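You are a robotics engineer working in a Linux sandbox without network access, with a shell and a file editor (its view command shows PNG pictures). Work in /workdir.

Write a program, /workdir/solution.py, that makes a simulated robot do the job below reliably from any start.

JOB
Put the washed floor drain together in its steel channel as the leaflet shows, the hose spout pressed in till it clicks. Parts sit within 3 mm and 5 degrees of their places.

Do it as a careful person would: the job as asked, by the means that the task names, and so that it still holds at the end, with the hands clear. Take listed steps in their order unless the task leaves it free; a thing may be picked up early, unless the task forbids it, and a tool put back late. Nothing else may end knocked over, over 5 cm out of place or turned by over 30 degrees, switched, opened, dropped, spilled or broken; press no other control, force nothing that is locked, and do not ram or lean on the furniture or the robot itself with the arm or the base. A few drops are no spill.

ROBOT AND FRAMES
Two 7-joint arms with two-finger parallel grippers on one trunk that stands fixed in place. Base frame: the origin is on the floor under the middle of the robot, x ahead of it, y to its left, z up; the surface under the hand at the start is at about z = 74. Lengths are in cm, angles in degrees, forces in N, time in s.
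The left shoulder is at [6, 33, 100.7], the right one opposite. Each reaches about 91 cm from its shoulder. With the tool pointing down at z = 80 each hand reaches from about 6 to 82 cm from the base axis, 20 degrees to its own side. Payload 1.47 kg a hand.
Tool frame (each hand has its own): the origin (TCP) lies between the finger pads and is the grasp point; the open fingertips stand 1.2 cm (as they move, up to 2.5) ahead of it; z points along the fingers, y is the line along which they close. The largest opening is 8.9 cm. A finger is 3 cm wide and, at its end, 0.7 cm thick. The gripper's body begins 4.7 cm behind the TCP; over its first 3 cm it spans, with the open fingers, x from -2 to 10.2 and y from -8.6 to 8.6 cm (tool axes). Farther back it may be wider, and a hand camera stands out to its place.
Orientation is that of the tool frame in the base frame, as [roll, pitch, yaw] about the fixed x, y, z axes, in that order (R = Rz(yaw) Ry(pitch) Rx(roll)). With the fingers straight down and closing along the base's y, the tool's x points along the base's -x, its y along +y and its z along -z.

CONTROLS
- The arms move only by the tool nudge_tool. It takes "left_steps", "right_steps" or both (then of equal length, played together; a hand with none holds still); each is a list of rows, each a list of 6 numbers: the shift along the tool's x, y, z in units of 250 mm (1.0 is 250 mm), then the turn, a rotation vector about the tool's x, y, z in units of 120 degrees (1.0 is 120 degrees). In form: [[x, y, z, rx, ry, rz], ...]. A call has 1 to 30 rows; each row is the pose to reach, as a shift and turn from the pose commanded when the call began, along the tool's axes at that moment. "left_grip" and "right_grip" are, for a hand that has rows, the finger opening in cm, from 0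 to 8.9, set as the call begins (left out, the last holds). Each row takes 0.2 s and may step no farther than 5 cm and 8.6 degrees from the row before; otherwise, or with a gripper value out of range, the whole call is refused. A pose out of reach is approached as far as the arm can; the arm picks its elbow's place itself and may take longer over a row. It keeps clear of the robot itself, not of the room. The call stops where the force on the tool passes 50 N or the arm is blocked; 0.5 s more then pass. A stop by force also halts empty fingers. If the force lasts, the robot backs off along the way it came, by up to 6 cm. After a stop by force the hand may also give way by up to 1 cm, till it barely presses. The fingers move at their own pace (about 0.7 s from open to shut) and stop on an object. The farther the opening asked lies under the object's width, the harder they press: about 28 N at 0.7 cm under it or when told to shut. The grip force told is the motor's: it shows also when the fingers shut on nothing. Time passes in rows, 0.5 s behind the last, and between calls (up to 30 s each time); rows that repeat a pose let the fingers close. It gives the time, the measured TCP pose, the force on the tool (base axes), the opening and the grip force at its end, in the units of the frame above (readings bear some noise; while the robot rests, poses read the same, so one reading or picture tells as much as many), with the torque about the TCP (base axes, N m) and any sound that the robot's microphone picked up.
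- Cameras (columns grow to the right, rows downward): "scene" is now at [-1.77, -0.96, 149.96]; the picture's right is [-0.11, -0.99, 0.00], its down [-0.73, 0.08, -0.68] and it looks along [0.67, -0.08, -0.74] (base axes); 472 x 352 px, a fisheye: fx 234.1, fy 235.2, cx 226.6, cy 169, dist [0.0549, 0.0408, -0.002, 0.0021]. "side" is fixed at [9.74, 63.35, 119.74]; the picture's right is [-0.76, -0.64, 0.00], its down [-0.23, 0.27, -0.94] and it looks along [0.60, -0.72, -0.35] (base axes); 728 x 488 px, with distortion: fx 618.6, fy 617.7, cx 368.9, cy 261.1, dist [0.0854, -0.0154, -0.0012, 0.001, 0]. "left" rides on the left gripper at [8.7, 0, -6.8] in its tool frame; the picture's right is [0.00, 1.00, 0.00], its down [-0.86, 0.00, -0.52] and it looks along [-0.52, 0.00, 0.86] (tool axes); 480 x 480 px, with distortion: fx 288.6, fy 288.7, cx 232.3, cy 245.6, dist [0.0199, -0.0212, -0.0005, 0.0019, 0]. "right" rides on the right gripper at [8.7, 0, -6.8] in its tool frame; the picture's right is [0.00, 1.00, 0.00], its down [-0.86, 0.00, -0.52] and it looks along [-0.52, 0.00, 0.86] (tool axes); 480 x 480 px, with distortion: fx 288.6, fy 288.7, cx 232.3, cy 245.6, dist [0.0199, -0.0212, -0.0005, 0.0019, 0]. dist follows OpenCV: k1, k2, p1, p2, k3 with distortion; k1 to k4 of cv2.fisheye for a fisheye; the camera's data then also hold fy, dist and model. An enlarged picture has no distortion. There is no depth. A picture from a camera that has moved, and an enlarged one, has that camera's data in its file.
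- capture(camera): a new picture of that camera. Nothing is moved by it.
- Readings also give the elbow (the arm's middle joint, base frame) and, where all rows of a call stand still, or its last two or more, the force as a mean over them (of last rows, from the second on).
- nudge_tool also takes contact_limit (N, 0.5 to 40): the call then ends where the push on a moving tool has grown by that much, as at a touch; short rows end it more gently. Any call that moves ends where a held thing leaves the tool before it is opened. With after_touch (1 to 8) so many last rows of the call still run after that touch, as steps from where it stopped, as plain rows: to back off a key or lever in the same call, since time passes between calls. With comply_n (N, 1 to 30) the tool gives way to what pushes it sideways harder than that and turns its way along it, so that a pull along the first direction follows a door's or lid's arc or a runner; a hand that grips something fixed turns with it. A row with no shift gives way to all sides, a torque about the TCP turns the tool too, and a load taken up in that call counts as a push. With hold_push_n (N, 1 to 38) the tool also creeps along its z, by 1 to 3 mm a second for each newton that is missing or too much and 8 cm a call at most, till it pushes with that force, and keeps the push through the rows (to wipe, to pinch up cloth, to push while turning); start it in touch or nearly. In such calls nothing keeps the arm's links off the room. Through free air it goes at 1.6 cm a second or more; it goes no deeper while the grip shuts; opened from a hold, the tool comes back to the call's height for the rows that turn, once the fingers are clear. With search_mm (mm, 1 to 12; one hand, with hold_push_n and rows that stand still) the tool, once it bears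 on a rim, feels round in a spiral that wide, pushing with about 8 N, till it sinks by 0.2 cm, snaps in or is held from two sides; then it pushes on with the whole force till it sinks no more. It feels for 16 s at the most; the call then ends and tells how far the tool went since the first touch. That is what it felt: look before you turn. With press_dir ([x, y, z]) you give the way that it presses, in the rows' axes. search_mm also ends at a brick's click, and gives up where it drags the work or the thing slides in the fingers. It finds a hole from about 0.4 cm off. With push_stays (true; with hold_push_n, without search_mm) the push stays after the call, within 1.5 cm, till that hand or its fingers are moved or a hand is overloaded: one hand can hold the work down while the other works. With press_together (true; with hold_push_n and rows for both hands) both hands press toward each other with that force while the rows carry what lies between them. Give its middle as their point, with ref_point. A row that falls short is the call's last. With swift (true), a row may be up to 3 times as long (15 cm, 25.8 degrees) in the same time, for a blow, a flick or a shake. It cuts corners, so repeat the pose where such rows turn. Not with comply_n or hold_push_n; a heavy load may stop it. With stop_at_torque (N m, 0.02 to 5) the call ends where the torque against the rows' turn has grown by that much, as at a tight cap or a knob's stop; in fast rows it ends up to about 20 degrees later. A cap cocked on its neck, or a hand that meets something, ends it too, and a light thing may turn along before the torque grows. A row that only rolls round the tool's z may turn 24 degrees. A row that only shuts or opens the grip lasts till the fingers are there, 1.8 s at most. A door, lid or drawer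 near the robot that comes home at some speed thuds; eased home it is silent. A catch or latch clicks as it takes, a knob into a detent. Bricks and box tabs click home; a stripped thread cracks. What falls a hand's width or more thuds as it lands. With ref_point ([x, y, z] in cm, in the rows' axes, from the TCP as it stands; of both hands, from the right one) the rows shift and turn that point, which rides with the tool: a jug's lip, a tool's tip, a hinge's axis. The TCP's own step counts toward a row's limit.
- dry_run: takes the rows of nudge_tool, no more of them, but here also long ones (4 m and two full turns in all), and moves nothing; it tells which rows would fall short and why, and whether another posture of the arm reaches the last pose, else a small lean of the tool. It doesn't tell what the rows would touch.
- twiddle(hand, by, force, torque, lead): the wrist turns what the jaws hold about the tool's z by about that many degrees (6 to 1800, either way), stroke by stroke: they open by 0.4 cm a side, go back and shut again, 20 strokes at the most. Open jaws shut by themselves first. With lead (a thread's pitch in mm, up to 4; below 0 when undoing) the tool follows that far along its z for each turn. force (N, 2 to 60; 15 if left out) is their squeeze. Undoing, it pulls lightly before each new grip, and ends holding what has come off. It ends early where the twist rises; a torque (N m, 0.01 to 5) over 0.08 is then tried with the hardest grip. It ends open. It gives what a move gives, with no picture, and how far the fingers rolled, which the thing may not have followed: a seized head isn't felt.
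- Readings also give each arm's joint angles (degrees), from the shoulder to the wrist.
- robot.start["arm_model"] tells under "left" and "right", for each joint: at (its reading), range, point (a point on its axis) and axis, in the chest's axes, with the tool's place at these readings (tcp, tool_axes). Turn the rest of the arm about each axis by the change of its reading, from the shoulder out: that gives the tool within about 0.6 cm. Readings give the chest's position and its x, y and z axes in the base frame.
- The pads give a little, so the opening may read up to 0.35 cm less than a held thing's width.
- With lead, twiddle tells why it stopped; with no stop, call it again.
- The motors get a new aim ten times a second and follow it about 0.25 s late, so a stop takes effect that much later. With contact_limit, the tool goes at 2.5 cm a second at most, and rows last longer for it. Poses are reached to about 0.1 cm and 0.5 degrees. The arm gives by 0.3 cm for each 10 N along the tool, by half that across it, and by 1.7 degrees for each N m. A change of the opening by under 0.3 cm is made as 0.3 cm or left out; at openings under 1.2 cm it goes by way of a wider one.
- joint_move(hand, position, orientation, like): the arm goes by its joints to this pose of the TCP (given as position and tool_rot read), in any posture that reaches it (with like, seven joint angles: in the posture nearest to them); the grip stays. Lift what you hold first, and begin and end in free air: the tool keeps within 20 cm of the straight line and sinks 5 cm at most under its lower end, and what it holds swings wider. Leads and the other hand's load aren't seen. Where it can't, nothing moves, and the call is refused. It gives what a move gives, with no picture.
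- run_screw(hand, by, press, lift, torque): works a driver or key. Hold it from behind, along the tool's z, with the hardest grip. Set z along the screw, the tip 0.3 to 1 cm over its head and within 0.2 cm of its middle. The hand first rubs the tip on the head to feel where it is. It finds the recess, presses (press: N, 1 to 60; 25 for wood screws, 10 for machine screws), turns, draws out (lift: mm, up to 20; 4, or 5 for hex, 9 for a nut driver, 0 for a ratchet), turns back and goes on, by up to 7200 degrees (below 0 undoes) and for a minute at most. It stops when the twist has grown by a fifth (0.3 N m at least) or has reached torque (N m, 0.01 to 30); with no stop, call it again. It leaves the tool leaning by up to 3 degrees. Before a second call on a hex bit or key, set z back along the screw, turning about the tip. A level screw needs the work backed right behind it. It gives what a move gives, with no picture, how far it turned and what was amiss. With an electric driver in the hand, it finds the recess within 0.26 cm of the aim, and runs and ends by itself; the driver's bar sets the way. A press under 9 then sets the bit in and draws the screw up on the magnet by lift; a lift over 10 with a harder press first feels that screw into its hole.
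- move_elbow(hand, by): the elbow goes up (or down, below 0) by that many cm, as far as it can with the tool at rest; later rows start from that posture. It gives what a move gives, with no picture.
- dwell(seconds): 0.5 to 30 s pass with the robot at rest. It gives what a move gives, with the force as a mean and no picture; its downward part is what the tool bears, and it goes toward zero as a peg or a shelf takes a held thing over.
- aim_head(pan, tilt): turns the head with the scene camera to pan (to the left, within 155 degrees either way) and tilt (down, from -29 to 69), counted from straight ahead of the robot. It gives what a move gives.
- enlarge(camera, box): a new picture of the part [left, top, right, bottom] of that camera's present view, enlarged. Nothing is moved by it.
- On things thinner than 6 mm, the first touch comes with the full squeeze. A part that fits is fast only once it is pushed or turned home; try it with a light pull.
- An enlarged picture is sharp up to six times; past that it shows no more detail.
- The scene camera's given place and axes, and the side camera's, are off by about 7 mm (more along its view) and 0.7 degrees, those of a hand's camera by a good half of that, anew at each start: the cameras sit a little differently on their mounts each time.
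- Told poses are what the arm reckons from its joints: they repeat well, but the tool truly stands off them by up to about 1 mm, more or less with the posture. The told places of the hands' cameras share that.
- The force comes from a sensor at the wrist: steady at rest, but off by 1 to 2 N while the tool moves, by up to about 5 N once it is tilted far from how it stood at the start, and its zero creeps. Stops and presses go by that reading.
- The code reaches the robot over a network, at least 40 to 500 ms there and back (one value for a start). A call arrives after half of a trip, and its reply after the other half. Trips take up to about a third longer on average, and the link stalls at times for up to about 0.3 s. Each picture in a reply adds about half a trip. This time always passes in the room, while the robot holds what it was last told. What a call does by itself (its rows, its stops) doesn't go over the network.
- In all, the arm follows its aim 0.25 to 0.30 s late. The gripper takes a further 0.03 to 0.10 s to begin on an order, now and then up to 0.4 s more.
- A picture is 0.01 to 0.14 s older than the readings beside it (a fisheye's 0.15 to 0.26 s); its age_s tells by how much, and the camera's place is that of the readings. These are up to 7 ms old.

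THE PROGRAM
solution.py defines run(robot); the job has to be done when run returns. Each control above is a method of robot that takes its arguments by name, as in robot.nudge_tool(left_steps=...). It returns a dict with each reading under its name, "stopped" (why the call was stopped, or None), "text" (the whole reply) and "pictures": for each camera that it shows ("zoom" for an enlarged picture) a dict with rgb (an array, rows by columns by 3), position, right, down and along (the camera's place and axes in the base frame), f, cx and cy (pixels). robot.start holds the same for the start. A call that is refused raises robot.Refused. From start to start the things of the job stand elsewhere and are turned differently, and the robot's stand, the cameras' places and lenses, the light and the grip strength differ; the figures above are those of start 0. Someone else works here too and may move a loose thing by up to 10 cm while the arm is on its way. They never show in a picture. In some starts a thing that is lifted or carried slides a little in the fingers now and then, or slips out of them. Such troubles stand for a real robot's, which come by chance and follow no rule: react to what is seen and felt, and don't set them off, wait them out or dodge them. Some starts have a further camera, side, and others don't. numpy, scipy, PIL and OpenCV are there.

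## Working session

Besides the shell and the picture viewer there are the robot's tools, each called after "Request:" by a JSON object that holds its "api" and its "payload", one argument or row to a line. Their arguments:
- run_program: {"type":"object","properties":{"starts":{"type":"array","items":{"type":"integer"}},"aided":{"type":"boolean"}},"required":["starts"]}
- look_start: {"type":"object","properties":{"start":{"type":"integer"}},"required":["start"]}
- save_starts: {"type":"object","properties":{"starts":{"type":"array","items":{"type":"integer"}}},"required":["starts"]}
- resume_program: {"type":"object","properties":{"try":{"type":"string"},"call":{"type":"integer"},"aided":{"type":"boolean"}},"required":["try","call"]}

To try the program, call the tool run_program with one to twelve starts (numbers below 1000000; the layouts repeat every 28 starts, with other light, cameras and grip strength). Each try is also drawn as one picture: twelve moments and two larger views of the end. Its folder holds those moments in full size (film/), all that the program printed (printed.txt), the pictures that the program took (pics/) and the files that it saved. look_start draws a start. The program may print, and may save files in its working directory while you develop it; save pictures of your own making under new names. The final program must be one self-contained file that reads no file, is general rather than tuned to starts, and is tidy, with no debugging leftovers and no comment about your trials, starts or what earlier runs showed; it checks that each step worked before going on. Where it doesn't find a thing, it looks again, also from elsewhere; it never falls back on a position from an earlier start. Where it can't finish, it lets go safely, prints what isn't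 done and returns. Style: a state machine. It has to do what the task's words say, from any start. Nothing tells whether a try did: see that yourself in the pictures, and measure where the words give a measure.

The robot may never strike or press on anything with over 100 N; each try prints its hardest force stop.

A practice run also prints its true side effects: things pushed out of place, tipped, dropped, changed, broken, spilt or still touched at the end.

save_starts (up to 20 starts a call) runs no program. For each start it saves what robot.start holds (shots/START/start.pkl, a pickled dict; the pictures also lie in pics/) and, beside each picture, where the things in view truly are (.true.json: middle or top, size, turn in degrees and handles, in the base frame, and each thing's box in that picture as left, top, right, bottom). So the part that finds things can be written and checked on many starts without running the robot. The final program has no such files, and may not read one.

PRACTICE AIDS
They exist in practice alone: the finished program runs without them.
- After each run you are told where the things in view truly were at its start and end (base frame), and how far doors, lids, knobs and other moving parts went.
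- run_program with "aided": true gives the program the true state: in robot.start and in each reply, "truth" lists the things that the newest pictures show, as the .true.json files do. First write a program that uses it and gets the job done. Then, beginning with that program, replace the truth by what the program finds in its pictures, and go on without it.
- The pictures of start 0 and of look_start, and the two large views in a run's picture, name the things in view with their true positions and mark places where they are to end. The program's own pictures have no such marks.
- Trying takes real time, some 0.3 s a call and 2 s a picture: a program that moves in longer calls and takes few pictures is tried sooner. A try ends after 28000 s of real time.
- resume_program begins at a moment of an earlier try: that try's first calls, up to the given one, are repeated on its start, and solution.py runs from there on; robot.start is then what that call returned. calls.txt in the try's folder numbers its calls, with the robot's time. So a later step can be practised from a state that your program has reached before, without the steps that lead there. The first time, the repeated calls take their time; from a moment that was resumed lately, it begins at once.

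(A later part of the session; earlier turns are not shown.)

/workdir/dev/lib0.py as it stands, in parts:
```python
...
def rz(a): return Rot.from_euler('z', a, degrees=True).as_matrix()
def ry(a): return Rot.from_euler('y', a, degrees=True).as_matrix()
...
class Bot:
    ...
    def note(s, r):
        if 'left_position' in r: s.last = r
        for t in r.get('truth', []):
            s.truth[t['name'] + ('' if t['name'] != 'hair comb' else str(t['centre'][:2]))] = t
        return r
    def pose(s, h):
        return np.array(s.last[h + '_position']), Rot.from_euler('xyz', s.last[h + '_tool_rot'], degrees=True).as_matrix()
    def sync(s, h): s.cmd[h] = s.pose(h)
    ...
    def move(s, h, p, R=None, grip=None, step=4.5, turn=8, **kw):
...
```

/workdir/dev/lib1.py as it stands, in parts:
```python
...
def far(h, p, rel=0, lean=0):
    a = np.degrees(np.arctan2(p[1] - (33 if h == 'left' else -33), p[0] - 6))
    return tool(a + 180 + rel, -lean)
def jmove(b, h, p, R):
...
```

View /workdir/start0/pics/000_scene.png

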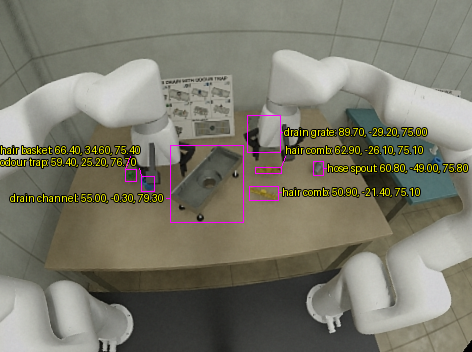

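View /workdir/start0/pics/000_side.png

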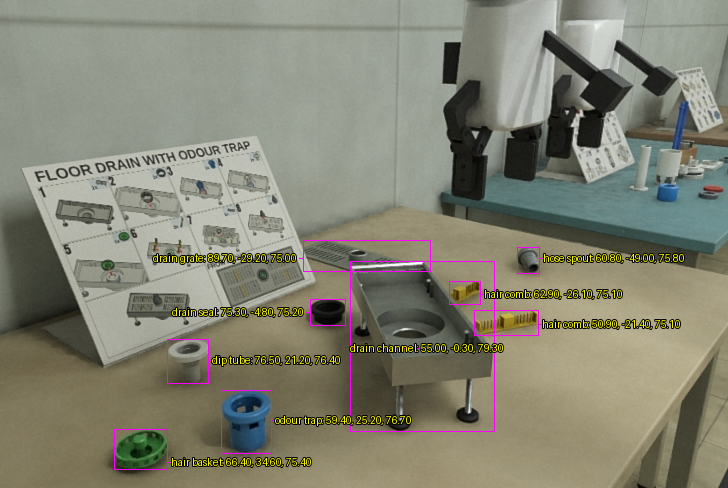

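```bash
cd /workdir; cat dev/m2.py dev/m3.py dev/m4.py dev/e4.py; cat ls_truth.py; python ls_truth.py | head -150
```

```text
from metro import *
_,_,cams,_=pickle.load(open('m1c.pkl','rb'))
def G(d): return type('d',(),d)
def trap(d):
    g=G(d); return Shape([(0,0),(g.rb-g.cb,0),(g.rb,g.cb),(g.rb,g.zf),(g.R,g.zf),(g.R,g.H-.1),(g.R-.1,g.H),(g.ro,g.H),(g.ri,g.zi),(g.ri,g.zf),(g.ri,.3),(0,.3)])
def tube(d):
    g=G(d); return Shape([(g.rn,0),(g.rb,0),(g.rb,g.z1),(g.rc,g.z2),(g.rc,g.zf),(g.R,g.zf),(g.R,g.H-.1),(g.R-.1,g.H),(g.ro,g.H),(g.ri,g.zi),(g.ri,g.zf),(g.ri,g.z2),(g.rn,g.z1),(g.rn,0)])
def basket(d):
    g=G(d); return Shape([(0,0),(1.4,0),(1.4,g.z0),(g.R,g.z0),(g.R,g.zr),(g.Ri,g.zr),(g.Ri,g.zd),(g.rw,g.zd),(g.rw,.2),(g.rs,.2),(g.rs,g.zk),(g.rk,g.zk),(g.rk,g.H-.1),(g.rk-.1,g.H),(0,g.H)])
D={'trap':dict(rb=2.08,cb=.15,zf=4.5,R=2.7,H=5.3,ro=1.95,ri=1.75,zi=5.1),
 'tube':dict(rn=.9,rb=1.15,z1=2.6,rc=1.65,z2=3.3,zf=4.0,R=2.6,H=4.8,ro=1.7,ri=1.5,zi=4.6),
 'basket':dict(z0=.7,R=2.7,zr=1.7,Ri=2.5,zd=.9,rw=1.25,rs=.4,zk=1.8,rk=.7,H=2.7)}
ims=[]
for n,f,p,vs in (('trap',trap,(59.4,25.2),[V4(15),V4(16),V4(17),V3(22),V3(24)]),('tube',tube,(76.5,21.2),[V4(22),V4(23),V4(24),V4(25),V3(34)]),('basket',basket,(66.4,34.6),[V4(18),V4(19),V4(20),V4(21),V3(27),V3(29)])):
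    poses={n:pose(p=[*p,74])}; obs=[(v,'l',n) for v in vs]; c=dict(cams)
    solve(f,D[n],obs,poses,c,[.15,.1,.07,.05,.04,.03],free_dims=[],cam_prior=(.02,.001),view_prior=(.06,.002))
    solve(f,D[n],obs,poses,c,[.05,.04,.04,.03,.03,.02,.02,.02,.015,.015,.015],cam_prior=(.01,.001),view_prior=(.04,.001))
    ims+=[overlay(vs[i],[(f(D[n]),poses[n])],1.3) for i in (0,1,-1)]
tile(ims,'/workdir/pics/s.png',3)
from m1 import *
d,poses,cams,_=pickle.load(open('m1c.pkl','rb'))
def G(d): return type('d',(),d)
cr={'r':np.zeros(6)}
vs=[V4(i) for i in (47,48,49,50)]
solve(channel,d,[(v,'r','c') for v in vs],{'c':pose(turn('z',141),[58.5,4.5,74])},cr,[.4,.3,.3,.2,.2,.15,.1,.1,.07,.05,.04,.03,.03,.02],free_dims=[],pose_prior=(0.1,0.1,0.01,0.0003,0.0003,0.02))
pickle.dump(cr,open('cr.pkl','wb'))
def comb(d):
    g=G(d); W=.7
    bl=[block(W,g.L,0,g.zb),block(W,g.B,0,g.zk)]; ln=rect(W,g.L,0)+rect(W,g.B,g.zk)+posts(W,g.B,g.zb,g.zk)+posts(W,g.L,0,g.H)
    for s in (-1,1):
        bl+=[block(W,g.e/2,0,g.H,cy=s*(g.L-g.e/2))]; ln+=rect(W,g.e/2,g.H,cy=s*(g.L-g.e/2))
        for k in (-1,1): ln+=[((k*W,s*g.B,g.zb),(k*W,s*(g.L-g.e),g.zb)),((k*W,s*(g.L-g.e),g.zb),(k*W,s*(g.L-g.e),g.H))]
        for i in range(6):
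            y=s*(g.y0+i*g.dy); bl+=[block(g.t,g.t,0,g.zt,cy=y)]; ln+=posts(g.t,g.t,g.zb,g.zt,cy=y)
    return Shape((),bl,ln)
def grate(d):
    g=G(d); ln=rect(g.X,g.Y,g.T)+rect(g.X,g.Y,0)
    for s in (-1,1):
        for k in (-1,1):
            for i in range(10):
                for m in (-1,1):
                    x=s*(g.x0+i*g.dx+m*g.w); ln+=[((x,k*1.2,g.T),(x,k*3.9,g.T))]
    return Shape([(g.R,g.T),(g.R,g.H-.1),(g.R-.1,g.H),(g.ro,g.H),(g.ri,g.zi),(g.ri,0)],[block(g.X,g.Y,0,g.T,bore=g.ri)],ln)
def spout(d):
    g=G(d); return Shape([(g.rn,0),(g.rp-g.c,0),(g.rp,g.cz),(g.rp,g.z0),(g.R,g.z0),(g.R,g.z1),(g.R2,g.z2),(g.a0,g.z2),(g.a1,g.z3),(g.b0,g.z3),(g.b1,g.z4),(g.c0,g.z4),(g.c1,g.H),(g.rn,g.H),(g.rn,0)])
def seal(d):
    g=G(d); return Shape([(g.ri,0),(g.rb-.1,0),(g.rb,.1),(g.rb,g.zf),(g.R,g.zf),(g.R,g.H-.1),(g.R-.1,g.H),(g.ro,g.H),(g.ri,g.zi),(g.ri,0)])
D={'comb':dict(L=5.55,zb=.3,B=1.0,zk=2.0,H=2.3,e=.3,y0=1.5,dy=.66,t=.12,zt=1.9),
 'grate':dict(X=14.5,Y=5.5,T=.3,x0=3.3,dx=1.05,w=.2,R=2.0,H=2.0,ro=1.75,ri=1.55,zi=1.8),
 'spout':dict(rn=.9,rp=1.5,c=.2,cz=.2,z0=1.3,R=2.1,z1=1.9,R2=1.9,z2=2.1,a0=1.6,a1=1.45,z3=3.3,b0=1.5,b1=1.35,z4=4.5,c0=1.4,c1=1.15,H=5.7),
 'seal':dict(ri=2.1,rb=2.4,zf=1.6,R=2.9,H=2.4,ro=2.3,zi=2.2)}
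ims=[]
Rs=turn('z',135)@turn('y',104)
for n,f,T,vs,c in (('comb',comb,pose(turn('z',-4),[62.9,-26.1,74]),[V4(32),V4(33),V4(34),V4(35)],'r'),('grate',grate,pose(turn('z',1),[89.7,-29.2,74]),[V4(36),V4(39),V4(37),V4(38),V4(40),V4(41),V3(55),V3(57)],'r'),
   ('spout',spout,pose(Rs,np.array([60.8,-49,75.8])-2.85*Rs[:,2]),[V4(43),V4(44),V4(45),V3(46),V3(49),V3(51),V4(46)],'r'),('seal',seal,pose(p=[75.3,-4.8,74]),[V4(26),V4(27),V3(37)],'l')):
    poses={n:T}; obs=[(v,c,n) for v in vs]; cc=dict(cams if c=='l' else cr)
    pp=(0.2,0.2,0.03,0.001,0.001,0.02) if n!='spout' else (.1,.1,.1,.02,.02,.001)
    solve(f,D[n],obs,poses,cc,[.15,.1,.07,.05,.04,.03],free_dims=[],cam_prior=(.02,.001),view_prior=(.06,.002),pose_prior=pp)
    solve(f,D[n],obs,poses,cc,[.08,.06,.05,.04,.04,.03,.03,.02,.02,.02,.015,.015,.015],cam_prior=(.01,.001),view_prior=(.04,.001),pose_prior=pp)
    ims+=[overlay(vs[i],[(f(D[n]),poses[n])],1.2) for i in ((1,-1) if n in('comb',) else (0,1) if n=='grate' else (0,) if n=='seal' else (1,-1,3,4))]
tile(ims,'/workdir/pics/s.png',3)
from m1 import *
L5=pickle.load(open('/workdir/runs/005_start0/log.pkl','rb'))
CH=dict(X=15,Y=6,H=10.65,z0=7.05,zf=7.45,rs=4.8,zs=5.25,rh=2.45,ch=.15,zb=.75,t=.15,w=.4,zc=10.35,xl=13.75,zl=9.9,xc=8.8,gap=.745,rw=.3,yr=5.1,zr0=9.35,zr1=9.6)
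if __name__=='__main__':
    print([(i,e['tag'],e['hand'][0],e['state']['left_width' if e['tag']=='gripper' else e['hand']+'_width']) for i,e in enumerate(L5) if e['tag']!='channel'])
    out={}
    for h,c0 in (('left',[-.28,.33,.08,-.004,.002,.012]),('right',[-.74,0,.4,0,.003,-.007])):
        cams={h:np.array(c0)}
        obs=[(View(e['pic']),h,'c') for e in L5 if e['tag']=='channel' and e['hand']==h]
        poses={'c':pose(turn('z',140.8),[54.95,-.28,74])}
        solve(channel,CH,obs,poses,cams,[.15,.1,.1,.07,.05,.04,.03,.03,.02,.02,.02],free_dims=[],pose_prior=(0.2,0.2,0.2,0.003,0.003,0.02))
        out[h]=cams[h]
    pickle.dump(out,open('cams0.pkl','wb'))
    tile([L5[i]['pic']['rgb'] for i,e in enumerate(L5) if e['tag']=='gripper' and i not in (45,51,44,50)]+[L5[i]['pic']['rgb'] for i in (10,12,17,19)],'/workdir/pics/s.png',4)
def run(robot):
    b = Bot(robot)
    park = {'right': [30, -50, 108], 'left': [30, 50, 108]}
    for h, p in park.items():
        jmove(b, h, p, far(h, p, 0, 20))
    for h, s in (('left', 1), ('right', -1)):
        p = [50, 20 * s, 112]
        jmove(b, h, p, tool(180, -42))
        shot(b, h, [0, 0, 480, 480], 'survey')
        if h == 'left':
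            p = [58, 3, 106]
            jmove(b, h, p, far(h, p, 0, 31))
            shot(b, h, [0, 0, 480, 480], 'mid')
        jmove(b, h, park[h], far(h, park[h], 0, 20))
    robot.aim_head(pan=0, tilt=48)
    shot(b, 'scene', [100, 75, 355, 265], 'scene')
import json, glob, pickle, sys
for s in sorted(int(d.split('/')[1]) for d in glob.glob('shots/*')):
    st = pickle.load(open(f'shots/{s}/start.pkl','rb'))
    T = {}
    for f in glob.glob(f'shots/{s}/pics/*.true.json'):
        for t in json.load(open(f))['things']:
            T[(t['name'], tuple(t['centre']))] = t
    print('== start', s, list(st['pictures']), st['left_position'], st['right_position'], st['chest position'], st['head pan, tilt'])
    for k in sorted(T):
        t = T[k]
        print('   %-14s'%t['name'], t['centre'], t['size'], t['yaw'], t['tilt'], t['foot_top_z'], {a:b for a,b in t.items() if a not in ('name','centre','size','yaw','tilt','foot_top_z','box')})
== start 0 ['scene', 'right', 'left', 'side'] [37.66, 10.77, 106.66] [42.34, -18.72, 105.38] [0.01, 0.01, 100.69] [-6.5, 47.5]
   dip tube       [76.5, 21.2, 76.4] [5.2, 5.2, 4.8] 9.0 0 [74.0, 78.8] {}
   drain channel  [55.0, -0.3, 79.3] [30.0, 12.0, 10.7] 141.0 0 [74.0, 84.7] {}
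   drain grate    [89.7, -29.2, 75.0] [29.0, 11.0, 2.0] 1.0 0 [74.0, 76.0] {}
   drain seal     [75.3, -4.8, 75.2] [5.8, 5.8, 2.4] -83.0 0 [74.0, 76.4] {}
   hair basket    [66.4, 34.6, 75.4] [5.4, 5.4, 2.7] -97.0 0 [74.0, 76.7] {}
   hair comb      [50.9, -21.4, 75.1] [1.4, 11.1, 2.3] -28.0 0 [74.0, 76.3] {}
   hair comb      [62.9, -26.1, 75.1] [1.4, 11.1, 2.3] -4.0 0 [74.0, 76.3] {}
   hose spout     [60.8, -49.0, 75.8] [4.2, 4.2, 5.7] 135.0 104 [73.1, 78.5] {}
   odour trap     [59.4, 25.2, 76.7] [5.4, 5.4, 5.3] -47.0 0 [74.0, 79.3] {}
== start 1 ['scene', 'right', 'left', 'side'] [35.76, 15.99, 113.7] [39.78, -23.69, 107.19] [-0.0, 0.01, 100.7] [-12.4, 58.3]
   dip tube       [75.3, 20.1, 76.4] [5.2, 5.2, 4.8] -83.0 0 [74.0, 78.8] {}
   drain channel  [51.3, -1.6, 79.3] [30.0, 12.0, 10.7] -37.0 0 [74.0, 84.7] {}
   drain grate    [85.5, -40.4, 75.0] [29.0, 11.0, 2.0] 118.0 0 [74.0, 76.0] {}
   drain seal     [72.1, 32.5, 75.2] [5.8, 5.8, 2.4] 116.0 0 [74.0, 76.4] {}
   hair basket    [74.6, 7.1, 75.4] [5.4, 5.4, 2.7] -91.0 0 [74.0, 76.7] {}
   hair comb      [47.7, -19.8, 75.1] [1.4, 11.1, 2.3] 103.0 0 [74.0, 76.3] {}
   hair comb      [51.8, -40.6, 75.1] [1.4, 11.1, 2.3] 136.0 0 [74.0, 76.3] {}
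   hose spout     [47.6, -31.5, 75.8] [4.2, 4.2, 5.7] 9.0 104 [73.1, 78.5] {}
   odour trap     [57.5, 29.3, 76.7] [5.4, 5.4, 5.3] 149.0 0 [74.0, 79.3] {}
== start 2 ['scene', 'right', 'left', 'side'] [37.96, 26.51, 108.2] [37.44, -11.46, 114.7] [-0.0, 0.01, 100.69] [6.7, 55.8]
   dip tube       [66.3, 41.4, 76.4] [5.2, 5.2, 4.8] -8.0 0 [74.0, 78.8] {}
   drain channel  [48.6, 14.0, 79.3] [30.0, 12.0, 10.7] -1.0 0 [74.0, 84.7] {}
   drain grate    [89.3, -9.9, 75.0] [29.0, 11.0, 2.0] -90.0 0 [74.0, 76.0] {}
   drain seal     [71.3, 13.9, 75.2] [5.8, 5.8, 2.4] -170.0 0 [74.0, 76.4] {}
   hair basket    [69.5, 28.2, 75.4] [5.4, 5.4, 2.7] 172.0 0 [74.0, 76.7] {}
   hair comb      [52.1, -2.5, 75.1] [1.4, 11.1, 2.3] 91.0 0 [74.0, 76.3] {}
   hair comb      [76.8, 0.0, 75.1] [1.4, 11.1, 2.3] -6.0 0 [74.0, 76.3] {}
   hose spout     [55.1, -23.9, 75.8] [4.2, 4.2, 5.7] -155.0 103 [72.6, 78.9] {}
   odour trap     [54.1, 25.7, 76.7] [5.4, 5.4, 5.3] -132.0 0 [74.0, 79.3] {}
== start 3 ['scene', 'right', 'left', 'side'] [41.62, 20.42, 109.31] [37.16, -12.5, 110.51] [0.01, -0.01, 100.7] [11.5, 39.7]
   dip tube       [73.9, 40.6, 76.4] [5.2, 5.2, 4.8] -90.0 0 [74.0, 78.8] {}
   drain channel  [53.8, 5.3, 79.3] [30.0, 12.0, 10.7] -82.0 0 [74.0, 84.7] {}
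   drain grate    [76.8, -36.8, 75.0] [29.0, 11.0, 2.0] -82.0 0 [74.0, 76.0] {}
   drain seal     [73.5, 2.0, 75.2] [5.8, 5.8, 2.4] -59.0 0 [74.0, 76.4] {}
   hair basket    [71.0, 30.5, 75.4] [5.4, 5.4, 2.7] 67.0 0 [74.0, 76.7] {}
   hair comb      [43.4, -36.7, 75.1] [1.4, 11.1, 2.3] -167.0 0 [74.0, 76.3] {}
   hair comb      [58.0, -27.4, 75.1] [1.4, 11.1, 2.3] -21.0 0 [74.0, 76.3] {}
   hose spout     [63.6, -43.2, 75.8] [4.2, 4.2, 5.7] 95.0 104 [73.1, 78.5] {}
   odour trap     [51.1, 33.8, 76.7] [5.4, 5.4, 5.3] -82.0 0 [74.0, 79.3] {}
== start 4 ['scene', 'right', 'left', 'side'] [36.1, 15.18, 112.86] [41.52, -20.43, 106.33] [0.0, 0.0, 100.7] [-19.8, 57.9]
   dip tube       [65.4, 8.9, 76.4] [5.2, 5.2, 4.8] 179.0 0 [74.0, 78.8] {}
   drain channel  [51.4, -8.9, 79.3] [30.0, 12.0, 10.7] -145.0 0 [74.0, 84.7] {}
   drain grate    [75.2, -38.5, 75.0] [29.0, 11.0, 2.0] -88.0 0 [74.0, 76.0] {}
   drain seal     [53.5, 10.8, 75.2] [5.8, 5.8, 2.4] -4.0 0 [74.0, 76.4] {}
   hair basket    [52.9, 21.7, 75.4] [5.4, 5.4, 2.7] 143.0 0 [74.0, 76.7] {}
   hair comb      [42.3, -26.1, 75.1] [1.4, 11.1, 2.3] -80.0 0 [74.0, 76.3] {}
   hair comb      [78.6, -1.3, 75.1] [1.4, 11.1, 2.3] -24.0 0 [74.0, 76.3] {}
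   hose spout     [59.6, -29.8, 75.8] [4.2, 4.2, 5.7] 115.0 104 [73.1, 78.5] {}
   odour trap     [72.5, 8.7, 76.7] [5.4, 5.4, 5.3] 5.0 0 [74.0, 79.3] {}
== start 5 ['scene', 'right', 'left', 'side'] [35.04, 17.5, 112.24] [36.59, -13.93, 115.2] [0.01, -0.01, 100.71] [-0.7, 58.6]
   dip tube       [65.8, 40.2, 76.4] [5.2, 5.2, 4.8] 77.0 0 [74.0, 78.8] {}
   drain channel  [49.5, 11.2, 79.3] [30.0, 12.0, 10.7] -67.0 0 [74.0, 84.7] {}
   drain grate    [88.1, -31.0, 75.0] [29.0, 11.0, 2.0] 94.0 0 [74.0, 76.0] {}
   drain seal     [69.1, 0.6, 75.2] [5.8, 5.8, 2.4] -27.0 0 [74.0, 76.4] {}
   hair basket    [75.6, 30.1, 75.4] [5.4, 5.4, 2.7] -147.0 0 [74.0, 76.7] {}
   hair comb      [66.1, -15.2, 75.1] [1.4, 11.1, 2.3] 59.0 0 [74.0, 76.3] {}
   hair comb      [76.2, -37.5, 75.1] [1.4, 11.1, 2.3] 24.0 0 [74.0, 76.3] {}
   hose spout     [41.0, -33.3, 75.8] [4.2, 4.2, 5.7] -178.0 104 [73.1, 78.5] {}
   odour trap     [69.7, 16.6, 76.7] [5.4, 5.4, 5.3] -130.0 0 [74.0, 79.3] {}
== start 6 ['scene', 'right', 'left', 'side'] [40.6, 22.2, 110.18] [38.7, -6.24, 107.71] [0.0, 0.0, 100.69] [12.1, 58.2]
   dip tube       [47.7, 42.3, 76.4] [5.2, 5.2, 4.8] 73.0 0 [74.0, 78.8] {}
   drain channel  [49.1, 11.7, 79.3] [30.0, 12.0, 10.7] -5.0 0 [74.0, 84.7] {}
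   drain grate    [77.5, -16.5, 75.0] [29.0, 11.0, 2.0] 9.0 0 [74.0, 76.0] {}
   drain seal     [46.7, 26.8, 75.2] [5.8, 5.8, 2.4] -129.0 0 [74.0, 76.4] {}
   hair basket    [74.9, 16.4, 75.4] [5.4, 5.4, 2.7] 48.0 0 [74.0, 76.7] {}
   hair comb      [45.3, -6.4, 75.1] [1.4, 11.1, 2.3] 140.0 0 [74.0, 76.3] {}
   hair comb      [72.8, 0.5, 75.1] [1.4, 11.1, 2.3] -176.0 0 [74.0, 76.3] {}
   hose spout     [63.3, -29.5, 75.8] [4.2, 4.2, 5.7] 126.0 104 [73.1, 78.5] {}
   odour trap     [74.8, 47.6, 76.7] [5.4, 5.4, 5.3] 14.0 0 [74.0, 79.3] {}
== start 7 ['scene', 'right', 'left', 'side'] [42.11, 19.18, 106.11] [36.0, -15.51, 114.39] [-0.01, -0.01, 100.69] [-3.9, 51.7]
   dip tube       [64.2, 45.8, 76.4] [5.2, 5.2, 4.8] 146.0 0 [74.0, 78.8] {}
   drain channel  [61.7, 3.8, 79.3] [30.0, 12.0, 10.7] -91.0 0 [74.0, 84.7] {}
   drain grate    [82.9, -29.5, 75.0] [29.0, 11.0, 2.0] -86.0 0 [74.0, 76.0] {}
   drain seal     [48.9, 9.4, 75.2] [5.8, 5.8, 2.4] 105.0 0 [74.0, 76.4] {}
   hair basket    [74.3, 20.7, 75.4] [5.4, 5.4, 2.7] 82.0 0 [74.0, 76.7] {}
   hair comb      [45.3, -4.6, 75.1] [1.4, 11.1, 2.3] -164.0 0 [74.0, 76.3] {}
   hair comb      [53.3, -17.1, 75.1] [1.4, 11.1, 2.3] 94.0 0 [74.0, 76.3] {}
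   hose spout     [56.3, -26.9, 75.8] [4.2, 4.2, 5.7] 108.0 104 [73.1, 78.5] {}
   odour trap     [73.2, 30.1, 76.7] [5.4, 5.4, 5.3] -139.0 0 [74.0, 79.3] {}
== start 8 ['scene', 'right', 'left', 'side'] [38.1, 8.93, 113.37] [35.26, -16.92, 109.3] [-0.02, -0.01, 100.69] [9.2, 56.5]
   dip tube       [47.8, 28.4, 76.4] [5.2, 5.2, 4.8] 96.0 0 [74.0, 78.8] {}
   drain channel  [64.3, -6.5, 79.3] [30.0, 12.0, 10.7] -153.0 0 [74.0, 84.7] {}
   drain grate    [84.2, -37.3, 75.0] [29.0, 11.0, 2.0] -143.0 0 [74.0, 76.0] {}
   drain seal     [57.7, 12.1, 75.2] [5.8, 5.8, 2.4] 127.0 0 [74.0, 76.4] {}
   hair basket    [75.0, 14.3, 75.4] [5.4, 5.4, 2.7] 2.0 0 [74.0, 76.7] {}
   hair comb      [44.4, -30.7, 75.1] [1.4, 11.1, 2.3] -75.0 0 [74.0, 76.3] {}
   hair comb      [64.5, -31.4, 75.1] [1.4, 11.1, 2.3] 6.0 0 [74.0, 76.3] {}
   hose spout     [48.2, -24.5, 75.8] [4.2, 4.2, 5.7] -98.0 104 [73.1, 78.5] {}
   odour trap     [62.7, 24.1, 76.7] [5.4, 5.4, 5.3] 22.0 0 [74.0, 79.3] {}
== start 9 ['scene', 'right', 'left', 'side'] [41.01, 21.4, 109.46] [43.99, -14.52, 105.9] [-0.01, -0.01, 100.7] [-7.0, 59.3]
   dip tube       [60.5, 38.7, 76.4] [5.2, 5.2, 4.8] 13.0 0 [74.0, 78.8] {}
   drain channel  [53.2, 15.9, 79.3] [30.0, 12.0, 10.7] -95.0 0 [74.0, 84.7] {}
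   drain grate    [82.7, -18.1, 75.0] [29.0, 11.0, 2.0] -85.0 0 [74.0, 76.0] {}
   drain seal     [65.1, 47.9, 75.2] [5.8, 5.8, 2.4] 133.0 0 [74.0, 76.4] {}
   hair basket    [72.0, 12.1, 75.4] [5.4, 5.4, 2.7] 136.0 0 [74.0, 76.7] {}
   hair comb      [64.0, -19.7, 75.1] [1.4, 11.1, 2.3] -10.0 0 [74.0, 76.3] {}
   hair comb      [66.2, -5.2, 75.1] [1.4, 11.1, 2.3] -110.0 0 [74.0, 76.3] {}
   hose spout     [54.4, -20.2, 75.8] [4.2, 4.2, 5.7] 99.0 104 [73.1, 78.5] {}
   odour trap     [73.6, 20.7, 76.7] [5.4, 5.4, 5.3] -75.0 0 [74.0, 79.3] {}
== start 10 ['scene', 'right', 'left', 'side'] [38.61, 25.52, 112.79] [36.89, -13.14, 113.18] [0.0, -0.01, 100.72] [26.4, 44.0]
   dip tube       [55.5, 35.9, 76.4] [5.2, 5.2, 4.8] 155.0 0 [74.0, 78.8] {}
   drain channel  [49.3, 10.6, 79.3] [30.0, 12.0, 10.7] 6.0 0 [74.0, 84.7] {}
   drain grate    [85.5, -23.8, 75.0] [29.0, 11.0, 2.0] 2.0 0 [74.0, 76.0] {}
   drain seal     [70.1, 3.2, 75.2] [5.8, 5.8, 2.4] -93.0 0 [74.0, 76.4] {}
   hair basket    [50.6, 25.1, 75.4] [5.4, 5.4, 2.7] 153.0 0 [74.0, 76.7] {}
   hair comb      [47.9, -20.9, 75.1] [1.4, 11.1, 2.3] -32.0 0 [74.0, 76.3] {}
   hair comb      [60.9, -7.9, 75.1] [1.4, 11.1, 2.3] -6.0 0 [74.0, 76.3] {}
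   hose spout     [71.6, -9.9, 75.8] [4.2, 4.2, 5.7] 22.0 104 [73.1, 78.5] {}
   odour trap     [70.6, 19.6, 76.7] [5.4, 5.4, 5.3] 72.0 0 [74.0, 79.3] {}
== start 11 ['scene', 'right', 'left', 'side'] [36.18, 14.95, 109.92] [41.13, -21.18, 109.14] [-0.0, -0.02, 100.71] [-0.3, 50.2]
   dip tube       [73.5, 19.4, 76.4] [5.2, 5.2, 4.8] 157.0 0 [74.0, 78.8] {}
   drain channel  [58.6, 3.0, 79.3] [30.0, 12.0, 10.7] -88.0 0 [74.0, 84.7] {}
   drain grate    [80.1, -30.9, 75.0] [29.0, 11.0, 2.0] -77.0 0 [74.0, 76.0] {}
   drain seal     [52.9, 27.5, 75.2] [5.8, 5.8, 2.4] 63.0 0 [74.0, 76.4] {}
   hair basket    [76.9, -0.1, 75.4] [5.4, 5.4, 2.7] 18.0 0 [74.0, 76.7] {}
   hair comb      [45.0, -0.1, 75.1] [1.4, 11.1, 2.3] -24.0 0 [74.0, 76.3] {}
   hair comb      [52.2, -21.9, 75.1] [1.4, 11.1, 2.3] 143.0 0 [74.0, 76.3] {}
   hose spout     [58.9, -43.5, 75.8] [4.2, 4.2, 5.7] -60.0 104 [73.1, 78.5] {}
   odour trap     [61.8, 36.6, 76.7] [5.4, 5.4, 5.3] 26.0 0 [74.0, 79.3] {}
== start 12 ['scene', 'right', 'left', 'side'] [38.05, 57.0, 108.02] [32.24, -63.26, 107.41] [-0.01, -0.0, 100.7] [-15.5, 61.2]
   dip tube       [62.9, 34.2, 76.4] [5.2, 5.2, 4.8] -172.0 0 [74.0, 78.8] {}
   drain channel  [62.5, -4.7, 79.3] [30.0, 12.0, 10.7] 152.0 0 [74.0, 84.7] {}
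   drain grate    [86.0, -44.7, 75.0] [29.0, 11.0, 2.0] -69.0 0 [74.0, 76.0] {}
   drain seal     [57.0, 16.8, 75.2] [5.8, 5.8, 2.4] 0.0 0 [74.0, 76.4] {}
   hair basket    [66.8, 12.8, 75.4] [5.4, 5.4, 2.7] 78.0 0 [74.0, 76.7] {}
   hair comb      [62.5, -47.2, 75.1] [1.4, 11.1, 2.3] 16.0 0 [74.0, 76.3] {}
   hair comb      [69.3, -24.3, 75.1] [1.4, 11.1, 2.3] 21.0 0 [74.0, 76.3] {}
   hose spout     [68.5, -37.6, 75.8] [4.2, 4.2, 5.7] -176.0 104 [73.1, 78.5] {}
   odour trap     [76.1, 15.1, 76.7] [5.4, 5.4, 5.3] 48.0 0 [74.0, 79.3] {}
== start 13 ['scene', 'right', 'left', 'side'] [37.4, 11.64, 111.42] [40.93, -27.38, 113.73] [-0.02, 0.01, 100.7] [-14.5, 54.2]
   dip tube       [80.8, 29.4, 76.4] [5.2, 5.2, 4.8] -48.0 0 [74.0, 78.8] {}
   drain channel  [52.7, -2.9, 79.3] [30.0, 12.0, 10.7] 142.0 0 [74.0, 84.7] {}
   drain grate    [88.3, -36.5, 75.0] [29.0, 11.0, 2.0] -81.0 0 [74.0, 76.0] {}
   drain seal     [79.7, 1.7, 75.2] [5.8, 5.8, 2.4] 137.0 0 [74.0, 76.4] {}
   hair basket    [62.6, 16.8, 75.4] [5.4, 5.4, 2.7] -22.0 0 [74.0, 76.7] {}
   hair comb      [66.0, -24.0, 75.1] [1.4, 11.1, 2.3] 171.0 0 [74.0, 76.3] {}
   hair comb      [74.8, -39.8, 75.1] [1.4, 11.1, 2.3] 176.0 0 [74.0, 76.3] {}
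   hose spout     [69.2, -37.1, 75.8] [4.2, 4.2, 5.7] -58.0 104 [73.1, 78.5] {}
   odour trap     [73.7, 14.3, 76.7] [5.4, 5.4, 5.3] -47.0 0 [74.0, 79.3] {}
```

```bash
cd /workdir; ls runs pics; python -c "
import pickle
s=pickle.load(open('shots/0/start.pkl','rb'))
print(s.keys())
print(s['arm_model']['left'])
print(s['text'][:1500])
"; cat shots/0/pics/000_scene.true.json | head -80
```

```text
pics:
s.png
scenes.png
sides.png

runs:
002_start0
003_start0
004_start0
005_start0
006_start1
006_start10
006_start12
006_start13
006_start2
006_start3
006_start4
006_start5
006_start6
006_start7
006_start8
006_start9
dict_keys(['stopped', 'text', 'clock', 'left_position', 'left_tool_rot', 'left_contact_force', 'left_moment', 'left_width', 'left_grip_force', 'left_joint angles', 'left_elbow', 'right_position', 'right_tool_rot', 'right_contact_force', 'right_moment', 'right_width', 'right_grip_force', 'right_joint angles', 'right_elbow', 'chest position', 'chest axes', 'head pan, tilt', 'pictures', 'arm_model'])
{'at': [63.9, -19.86, -24.02, 118.59, -8.1, 79.81, -137.33], 'range': [[-175.0, 175.0], [-116.0, 118.0], [-175.0, 175.0], [-3.0, 181.0], [-175.0, 175.0], [-95.0, 178.0], [-175.0, 175.0]], 'point': [[6.0, 33.0, 0.0], [6.0, 33.0, 0.0], [1.62, 41.94, 27.56], [5.52, 38.83, 29.19], [32.07, 15.89, 30.65], [32.07, 15.89, 30.65], [37.66, 10.75, 20.95]], 'axis': [[0.0, 0.0, -1.0], [0.8981, 0.4399, 0.0], [0.1494, -0.3051, -0.9405], [0.6519, 0.7456, -0.1383], [-0.7243, 0.6662, 0.1776], [0.677, 0.736, 0.0003], [0.0002, -0.0007, 1.0]], 'slides': [False, False, False, False, False, False, False], 'tcp': [37.66, 10.76, 5.97], 'tool_axes': [[-1.0, -0.0011, 0.0002], [-0.0011, 1.0, 0.0007], [-0.0002, 0.0007, -1.0]]}
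clock: 0.0
left_position: [37.66, 10.77, 106.66]
left_tool_rot: [-180.0, 0.0, -179.9]
left_contact_force: [0.0, 0.0, 0.0]
left_moment: [0.0, 0.0, 0.0]
left_width: 8.88
left_grip_force: 0.0
left_joint angles: [63.9, -19.9, -24.0, 118.6, -8.1, 79.8, -137.3]
left_elbow: [5.5, 38.79, 129.9]
right_position: [42.34, -18.72, 105.38]
right_tool_rot: [-180.0, 0.0, -180.0]
right_contact_force: [0.0, 0.0, 0.0]
right_moment: [0.0, 0.0, 0.0]
right_width: 8.88
right_grip_force: 0.0
right_joint angles: [83.4, -29.5, -49.0, 119.3, -22.1, 81.7, -138.3]
right_elbow: [8.6, -44.81, 127.91]
chest position: [0.01, 0.01, 100.69]
chest axes: [[1.0, 0.0004, 0.0], [-0.0004, 1.0, 0.0], [0.0, 0.0, 1.0]]
head pan, tilt: [-6.5, 47.5]
{"time_s": 0.0, "things": [{"name": "drain channel", "centre": [55.0, -0.3, 79.3], "size": [30.0, 12.0, 10.7], "yaw": 141.0, "tilt": 0, "foot_top_z": [74.0, 84.7], "box": [170, 145, 243, 222]}, {"name": "drain seal", "centre": [75.3, -4.8, 75.2], "size": [5.8, 5.8, 2.4], "yaw": -83.0, "tilt": 0, "foot_top_z": [74.0, 76.4]}, {"name": "odour trap", "centre": [59.4, 25.2, 76.7], "size": [5.4, 5.4, 5.3], "yaw": -47.0, "tilt": 0, "foot_top_z": [74.0, 79.3], "box": [141, 176, 154, 191]}, {"name": "dip tube", "centre": [76.5, 21.2, 76.4], "size": [5.2, 5.2, 4.8], "yaw": 9.0, "tilt": 0, "foot_top_z": [74.0, 78.8]}, {"name": "hair basket", "centre": [66.4, 34.6, 75.4], "size": [5.4, 5.4, 2.7], "yaw": -97.0, "tilt": 0, "foot_top_z": [74.0, 76.7], "box": [125, 169, 136, 181]}, {"name": "hair comb", "centre": [50.9, -21.4, 75.1], "size": [1.4, 11.1, 2.3], "yaw": -28.0, "tilt": 0, "foot_top_z": [74.0, 76.3], "box": [249, 186, 278, 200]}, {"name": "hair comb", "centre": [62.9, -26.1, 75.1], "size": [1.4, 11.1, 2.3], "yaw": -4.0, "tilt": 0, "foot_top_z": [74.0, 76.3], "box": [255, 167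, 281, 173]}, {"name": "drain grate", "centre": [89.7, -29.2, 75.0], "size": [29.0, 11.0, 2.0], "yaw": 1.0, "tilt": 0, "foot_top_z": [74.0, 76.0], "box": [247, 115, 280, 152]}, {"name": "hose spout", "centre": [60.8, -49.0, 75.8], "size": [4.2, 4.2, 5.7], "yaw": 135.0, "tilt": 104, "foot_top_z": [73.1, 78.5], "box": [313, 161, 323, 175]}]}
```

```bash
cd /workdir; cat > dev/e5.py <<'EOF'
def aim(heading, lean=0): return rz(heading) @ ry(-lean) @ np.diag([1., -1, -1])
def tip(w): return np.sqrt(30.25 - (w / 2 - .9) ** 2) - 3
def rep(b, h, tag):
    r = b.last
    print(tag, r['clock'], r['stopped'], r[h + '_position'], 'F', r[h + '_contact_force'], 'w', r[h + '_width'], r[h + '_grip_force'], [l for l in r['text'].split('\n') if 'sound' in l.lower() or 'click' in l.lower() or 'heard' in l.lower()])
def hold(b, h, grip, n=4, **kw):
    return b.note(b.r.nudge_tool(**{h + '_steps': [[0] * 6] * n, h + '_grip': grip}, **kw))
def tr(b, h, name):
    r = b.note(b.r.capture(camera=h))
    print('   truth', [(t['centre'], t['yaw'], t['tilt']) for t in r['truth'] if t['name'] == name])
C = np.array([49.1, 11.7, 74])
def do(b, h, name, xy, head, lean, zt, w, foot, phead, goal=C, wopen=2.0, push=20):
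    R = aim(head, lean); g = np.array([*xy, 74 + zt]) - R[:, 2] * tip(w)
    jmove(b, h, g + [0, 0, 14], R)
    b.move(h, g, R, grip=min(8.9, w + wopen), step=2.5); rep(b, h, name + ' down')
    hold(b, h, max(0, w - 0.7)); rep(b, h, 'shut')
    b.move(h, g + [0, 0, 16], R, step=2); rep(b, h, 'lift'); tr(b, h, name)
    R2 = aim(phead, lean); e = goal + [0, 0, foot + zt] - R2[:, 2] * tip(w)
    jmove(b, h, np.r_[e[:2], g[2] + 16], R2); rep(b, h, 'over'); tr(b, h, name)
    b.move(h, e + [0, 0, 5], R2, step=2)
    b.move(h, e - [0, 0, .5], R2, step=.4, contact_limit=5); rep(b, h, 'touch'); print('   above seat', np.round(b.pose(h)[0] - e, 2)); tr(b, h, name)
    if push:
        b.move(h, e - [0, 0, 1.2], R2, step=.15, contact_limit=push); rep(b, h, 'push'); print('   above seat', np.round(b.pose(h)[0] - e, 2)); tr(b, h, name)
    b.sync(h); hold(b, h, w + .6); rep(b, h, 'open')
    b.move(h, np.r_[e[:2], g[2] + 14], R2, step=2); tr(b, h, name)
def run(robot):
    b = Bot(robot)
    jmove(b, 'right', [30, -50, 108], far('right', [30, -50, 108], 0, 20))
    do(b, 'left', 'drain seal', (46.7, 26.8), -95, 0, 1.7, 5.8, 3.65, -95, push=35)
    do(b, 'left', 'odour trap', (74.8, 47.6), 10, 10, 4.5, 5.4, 1.65, -95)
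    do(b, 'left', 'dip tube', (47.7, 42.3), 0, 0, 4.1, 5.2, 2.91, -95)
    do(b, 'left', 'hair basket', (74.9, 16.4), -15, 10, .9, 5.4, 6.96, -95)
    print(b.last['text'])
EOF
cat dev/lib0.py dev/lib1.py dev/e5.py > solution.py
```

```text
(no output)
```

Request:
{"api": "run_program", "payload": {
  "starts": [6],
  "aided": true
}}

```text
start 6: the program ran to its end; ended at 90 s after 61 calls; force stops 0; side effects: none; picture: runs/007_start6/film.png
truly, at the start (base frame, cm): drain channel middle [49.1, 11.7, 79.3], turned -5.0 degrees; drain seal middle [46.7, 26.8, 75.2], turned -129.0 degrees; odour trap middle [74.8, 47.6, 76.7], turned 14.0 degrees; dip tube middle [47.7, 42.3, 76.4], turned 73.0 degrees; hair basket middle [74.9, 16.4, 75.4], turned 48.0 degrees; hair comb middle [45.3, -6.4, 75.1], turned 140.0 degrees; hair comb middle [72.8, 0.5, 75.1], turned -176.0 degrees; drain grate middle [77.5, -16.5, 75.0], turned 9.0 degrees; hose spout middle [63.3, -29.5, 75.8], turned 126.0 degrees
truly, at the end (base frame, cm): drain channel middle [49.1, 11.7, 79.3], turned -5.0 degrees; drain seal middle [39.7, 27.4, 75.2], turned -61.0 degrees; odour trap middle [49.2, 11.7, 77.5], turned -89.0 degrees; dip tube middle [49.3, 11.6, 78.6], turned -21.0 degrees; hair basket middle [49.3, 11.6, 81.6], turned -32.0 degrees; hair comb middle [45.3, -6.4, 75.1], turned 140.0 degrees; hair comb middle [72.8, 0.5, 75.1], turned -176.0 degrees; drain grate middle [77.5, -16.5, 75.0], turned 9.0 degrees; hose spout middle [63.3, -29.5, 75.8], turned 126.0 degrees
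)]
touch 64.1 None [48.96, 11.87, 82.69] F [0.0, 0.0, 0.1] w 5.15 22.3 []
   above seat [-0.14  0.17 -0.55]
   truth [([49.0, 11.9, 78.8], -21.0, 0)]
push 65.8 None [49.1, 11.8, 82.51] F [-2.0, -0.1, 7.4] w 5.15 22.7 []
   above seat [ 0.    0.1  -0.73]
   truth [([49.1, 11.8, 78.6], -21.0, 0)]
open 67.8 None [49.1, 11.8, 82.52] F [0.1, -0.1, 0.1] w 5.81 0.1 []
   truth [([49.1, 11.8, 78.6], -21.0, 0)]
jm 72.0 None [0.05 0.09 0.02] [13. 43.  0. 67.  0. 60. -2.] [13.9, 43.0, -0.8, 67.1, 0.9, 59.7, -1.8]
hair basket down 73.8 None [74.46, 16.39, 77.15] F [0.2, 0.2, 0.7] w 7.39 0.1 []
shut 75.6 None [74.43, 16.41, 77.09] F [0.3, 0.1, 0.1] w 5.41 22.0 []
lift 77.8 None [74.44, 16.41, 92.99] F [0.2, 0.0, -0.5] w 5.41 21.9 []
   truth [([74.8, 16.3, 91.3], 48.0, 0)]
jm 80.2 None [-0.    0.03  0.04] [ 22.   2.   0. 122.  12.  54. -80.] [19.6, 2.1, 2.4, 121.7, 11.7, 54.0, -79.8]
over 80.2 None [49.13, 12.11, 93.1] F [0.1, -0.2, 0.0] w 5.41 22.1 []
   truth [([49.1, 11.7, 91.3], -32.0, 0)]
touch 84.9 None [49.11, 12.09, 83.52] F [-0.6, 0.6, 0.7] w 5.41 21.6 []
   above seat [-0.02  0.01 -0.5 ]
   truth [([49.1, 11.7, 81.8], -32.0, 0)]
push 86.5 None [49.28, 11.99, 83.36] F [-2.8, 1.0, 10.5] w 5.41 21.9 []
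   above seat [ 0.15 -0.09 -0.66]
   truth [([49.3, 11.6, 81.7], -32.0, 0)]
open 88.7 None [49.29, 11.97, 83.36] F [0.1, -0.2, 0.1] w 6.01 0.1 []
short 0.561380480449589 clock: 90.2
left_position: [49.05, 12.12, 90.51]
left_tool_rot: [179.8, -10.0, -95.0]
left_contact_force: [0.2, -0.2, 0.0]
left_moment: [0.02, 0.03, 0.0]
left_width: 6.01
left_grip_force: 0.1
left_joint angles: [19.0, 3.9, 3.3, 124.0, 12.3, 49.9, -80.5]
left_elbow: [12.72, 30.4, 129.62]
right_positi
   truth [([49.3, 11.6, 81.6], -32.0, 0)]
clock: 90.2
left_position: [49.05, 12.12, 90.51]
left_tool_rot: [179.8, -10.0, -95.0]
left_contact_force: [0.2, -0.2, 0.0]
left_moment: [0.02, 0.03, 0.0]
left_width: 6.01
left_grip_force: 0.1
left_joint angles: [19.0, 3.9, 3.3, 124.0, 12.3, 49.9, -80.5]
left_elbow: [12.72, 30.4, 129.62]
right_position: [29.99, -49.99, 107.99]
right_tool_rot: [-179.9, -19.9, -35.3]
right_contact_force: [0.7, -0.2, 0.3]
right_moment: [0.03, 0.12, 0.0]
right_width: 8.88
right_grip_force: 0.0
right_joint angles: [-35.3, -54.1, -0.1, 146.2, 0.0, 68.0, -0.1]
right_elbow: [-10.89, -21.08, 122.09]
left joints allow a turn about the tool's z of: [90.0, -250.0]
chest position: [0.0, 0.0, 100.69]
chest axes: [[1.0, 0.0, 0.0], [0.0, 1.0, 0.0], [0.0, 0.0, 1.0]]
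head pan, tilt: [12.1, 58.2]
```

```bash
cd /workdir; head -60 runs/007_start6/printed.txt | cut -c1-170; head -30 runs/007_start6/calls.txt | cut -c1-150
```

```text
jm 3.5 None [-0.01 -0.02 -0.06] [-35. -54.   0. 146.  -0.  68.   0.] [-35.3, -54.0, -0.1, 146.3, 0.0, 67.9, 0.0]
jm 5.8 None [-0.03  0.01 -0.05] [  9.  -8.  -0. 134.  -0.  54. -86.] [9.3, -7.7, -0.7, 133.9, 0.0, 53.6, -86.2]
drain seal down 7.6 None [46.74, 26.8, 77.84] F [0.1, -0.1, 0.2] w 7.79 0.0 []
shut 9.5 None [46.71, 26.82, 77.85] F [0.2, 0.0, 0.0] w 5.21 1.6 []
lift 11.7 None [46.69, 26.82, 93.9] F [0.3, 0.1, 0.1] w 5.08 0.0 []
   truth [([39.7, 27.4, 75.2], -61.0, 180)]
jm 12.9 None [ 0.01 -0.14 -0.01] [ 26.   4.  -0. 117.  -0.  59. -69.] [17.3, 4.2, 9.3, 116.9, -0.8, 59.2, -68.0]
over 12.9 None [49.11, 11.56, 93.81] F [0.2, -0.1, -0.3] w 5.08 0.0 []
   truth [([39.7, 27.4, 75.2], -61.0, 180)]
stopped stopped in row 14 (left hand): the force on the tool changed by as much as was asked; the commanded pose now lies on the row's line, as far along as the tool got
touch 17.9 stopped in row 14 (left hand): the force on the tool changed by as much as was asked; the commanded pose now lies on the row's line, as far along as the tool g
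   above seat [0.16 0.11 0.12]
   truth [([39.7, 27.4, 75.2], -61.0, 180)]
push 20.9 None [49.37, 11.76, 81.54] F [-3.2, 6.9, 23.0] w 4.88 5.5 []
   above seat [0.27 0.06 0.07]
   truth [([39.7, 27.4, 75.2], -61.0, 180)]
open 23.5 None [49.24, 11.73, 81.59] F [-2.6, 0.0, -0.1] w 6.34 0.0 []
short 1.3567673277662395 clock: 25.3
left_position: [48.76, 11.7, 90.51]
left_tool_rot: [180.0, 0.0, -95.2]
left_contact_force: [0.1, 0.0, -0.3]
left_moment: [0.01, 0.0, 0.0]
left_width: 6.37
left_grip_force: 0.1
left_joint angles: [16.5, 5.6, 10.2, 121.0, -1.2, 53.4, -67.8]
left_elbow: [13.4, 29.81, 129.4]
right_position: 
   truth [([39.7, 27.4, 75.2], -61.0, 180)]
jm 28.2 None [ 0.06 -0.04 -0.  ] [-12.  41.   0.  65.   0.  64.  -2.] [-11.7, 40.7, -0.4, 65.1, 0.5, 64.1, -2.2]
odour trap down 30.8 None [74.4, 47.51, 80.67] F [0.0, 0.0, 0.2] w 7.36 0.1 []
shut 32.6 None [74.37, 47.56, 80.68] F [0.1, 0.1, 0.2] w 5.35 21.5 []
lift 34.8 None [74.36, 47.64, 96.67] F [0.5, 0.2, -0.7] w 5.35 22.3 []
   truth [([74.7, 47.7, 92.6], 15.0, 0)]
jm 37.2 None [-0.03 -0.   -0.03] [ 22.  -0.   0. 118.  11.  59. -79.] [17.6, 0.0, 4.3, 118.1, 10.9, 59.6, -78.5]
over 37.2 None [49.1, 12.08, 96.63] F [0.3, -0.1, -0.5] w 5.35 21.8 []
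   truth [([49.1, 11.7, 92.6], -91.0, 0)]
touch 42.3 None [49.28, 12.02, 81.86] F [0.1, 0.0, -0.2] w 5.35 22.1 []
   above seat [ 0.15 -0.06 -0.45]
   truth [([49.3, 11.7, 77.8], -91.0, 0)]
push 44.0 None [49.3, 12.05, 81.76] F [-2.0, 1.5, 10.9] w 5.35 22.6 []
   above seat [ 0.17 -0.03 -0.55]
   truth [([49.3, 11.7, 77.7], -90.0, 0)]
open 46.5 None [49.28, 12.05, 81.76] F [0.1, 0.0, 0.0] w 6.01 0.1 []
short 0.5435031736076161 clock: 48.7
left_position: [49.05, 12.14, 94.13]
left_tool_rot: [-179.9, -10.4, -94.9]
left_contact_force: [0.1, -0.1, -0.2]
left_moment: [0.01, 0.02, 0.0]
left_width: 6.01
left_grip_force: 0.1
left_joint angles: [20.9, 1.0, 0.9, 121.4, 12.1, 55.1, -79.8]
left_elbow: [11.3, 30.89, 129.91]
right_posi
   truth [([49.2, 11.7, 77.5], -90.0, 0)]
jm 51.0 None [-0.02  0.03 -0.  ] [-13.  -6.  -0. 128.  -0.  58. -13.] [-8.5, -6.5, -4.0, 128.2, -0.4, 58.2, -12.2]
dip tube down 52.8 None [47.73, 42.3, 80.36] F [0.0, -0.1, 0.0] w 7.19 0.0 []
shut 54.6 None [47.69, 42.29, 80.33] F [0.0, 0.1, 0.1] w 5.15 21.6 []
lift 56.9 None [47.69, 42.33, 96.3] F [-0.1, 0.1, -0.8] w 5.15 21.7 []
   truth [([47.7, 42.3, 92.5], 74.0, 0)]
jm 59.0 None [ 0.05 -0.11 -0.01] [ 26.   2.  -0. 115.  -0.  63. -69.] [12.6, 2.4, 13.9, 114.9, -0.6, 62.6, -68.1]
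1 3.5 s joint_move
2 5.8 s joint_move
3 7.6 s nudge_tool
4 9.5 s nudge_tool
5 11.7 s nudge_tool
6 11.7 s capture
7 12.9 s joint_move
8 12.9 s capture
9 14.4 s nudge_tool
10 17.9 s nudge_tool
11 18.0 s capture
12 20.9 s nudge_tool
13 21.0 s capture
14 23.5 s nudge_tool
15 25.3 s nudge_tool
16 25.3 s capture
17 28.2 s joint_move
18 30.8 s nudge_tool
19 32.6 s nudge_tool
20 34.8 s nudge_tool
21 34.9 s capture
22 37.2 s joint_move
23 37.2 s capture
24 38.9 s nudge_tool
25 42.3 s nudge_tool
26 42.3 s capture
27 44.0 s nudge_tool
28 44.0 s capture
29 46.5 s nudge_tool
30 48.7 s nudge_tool
```

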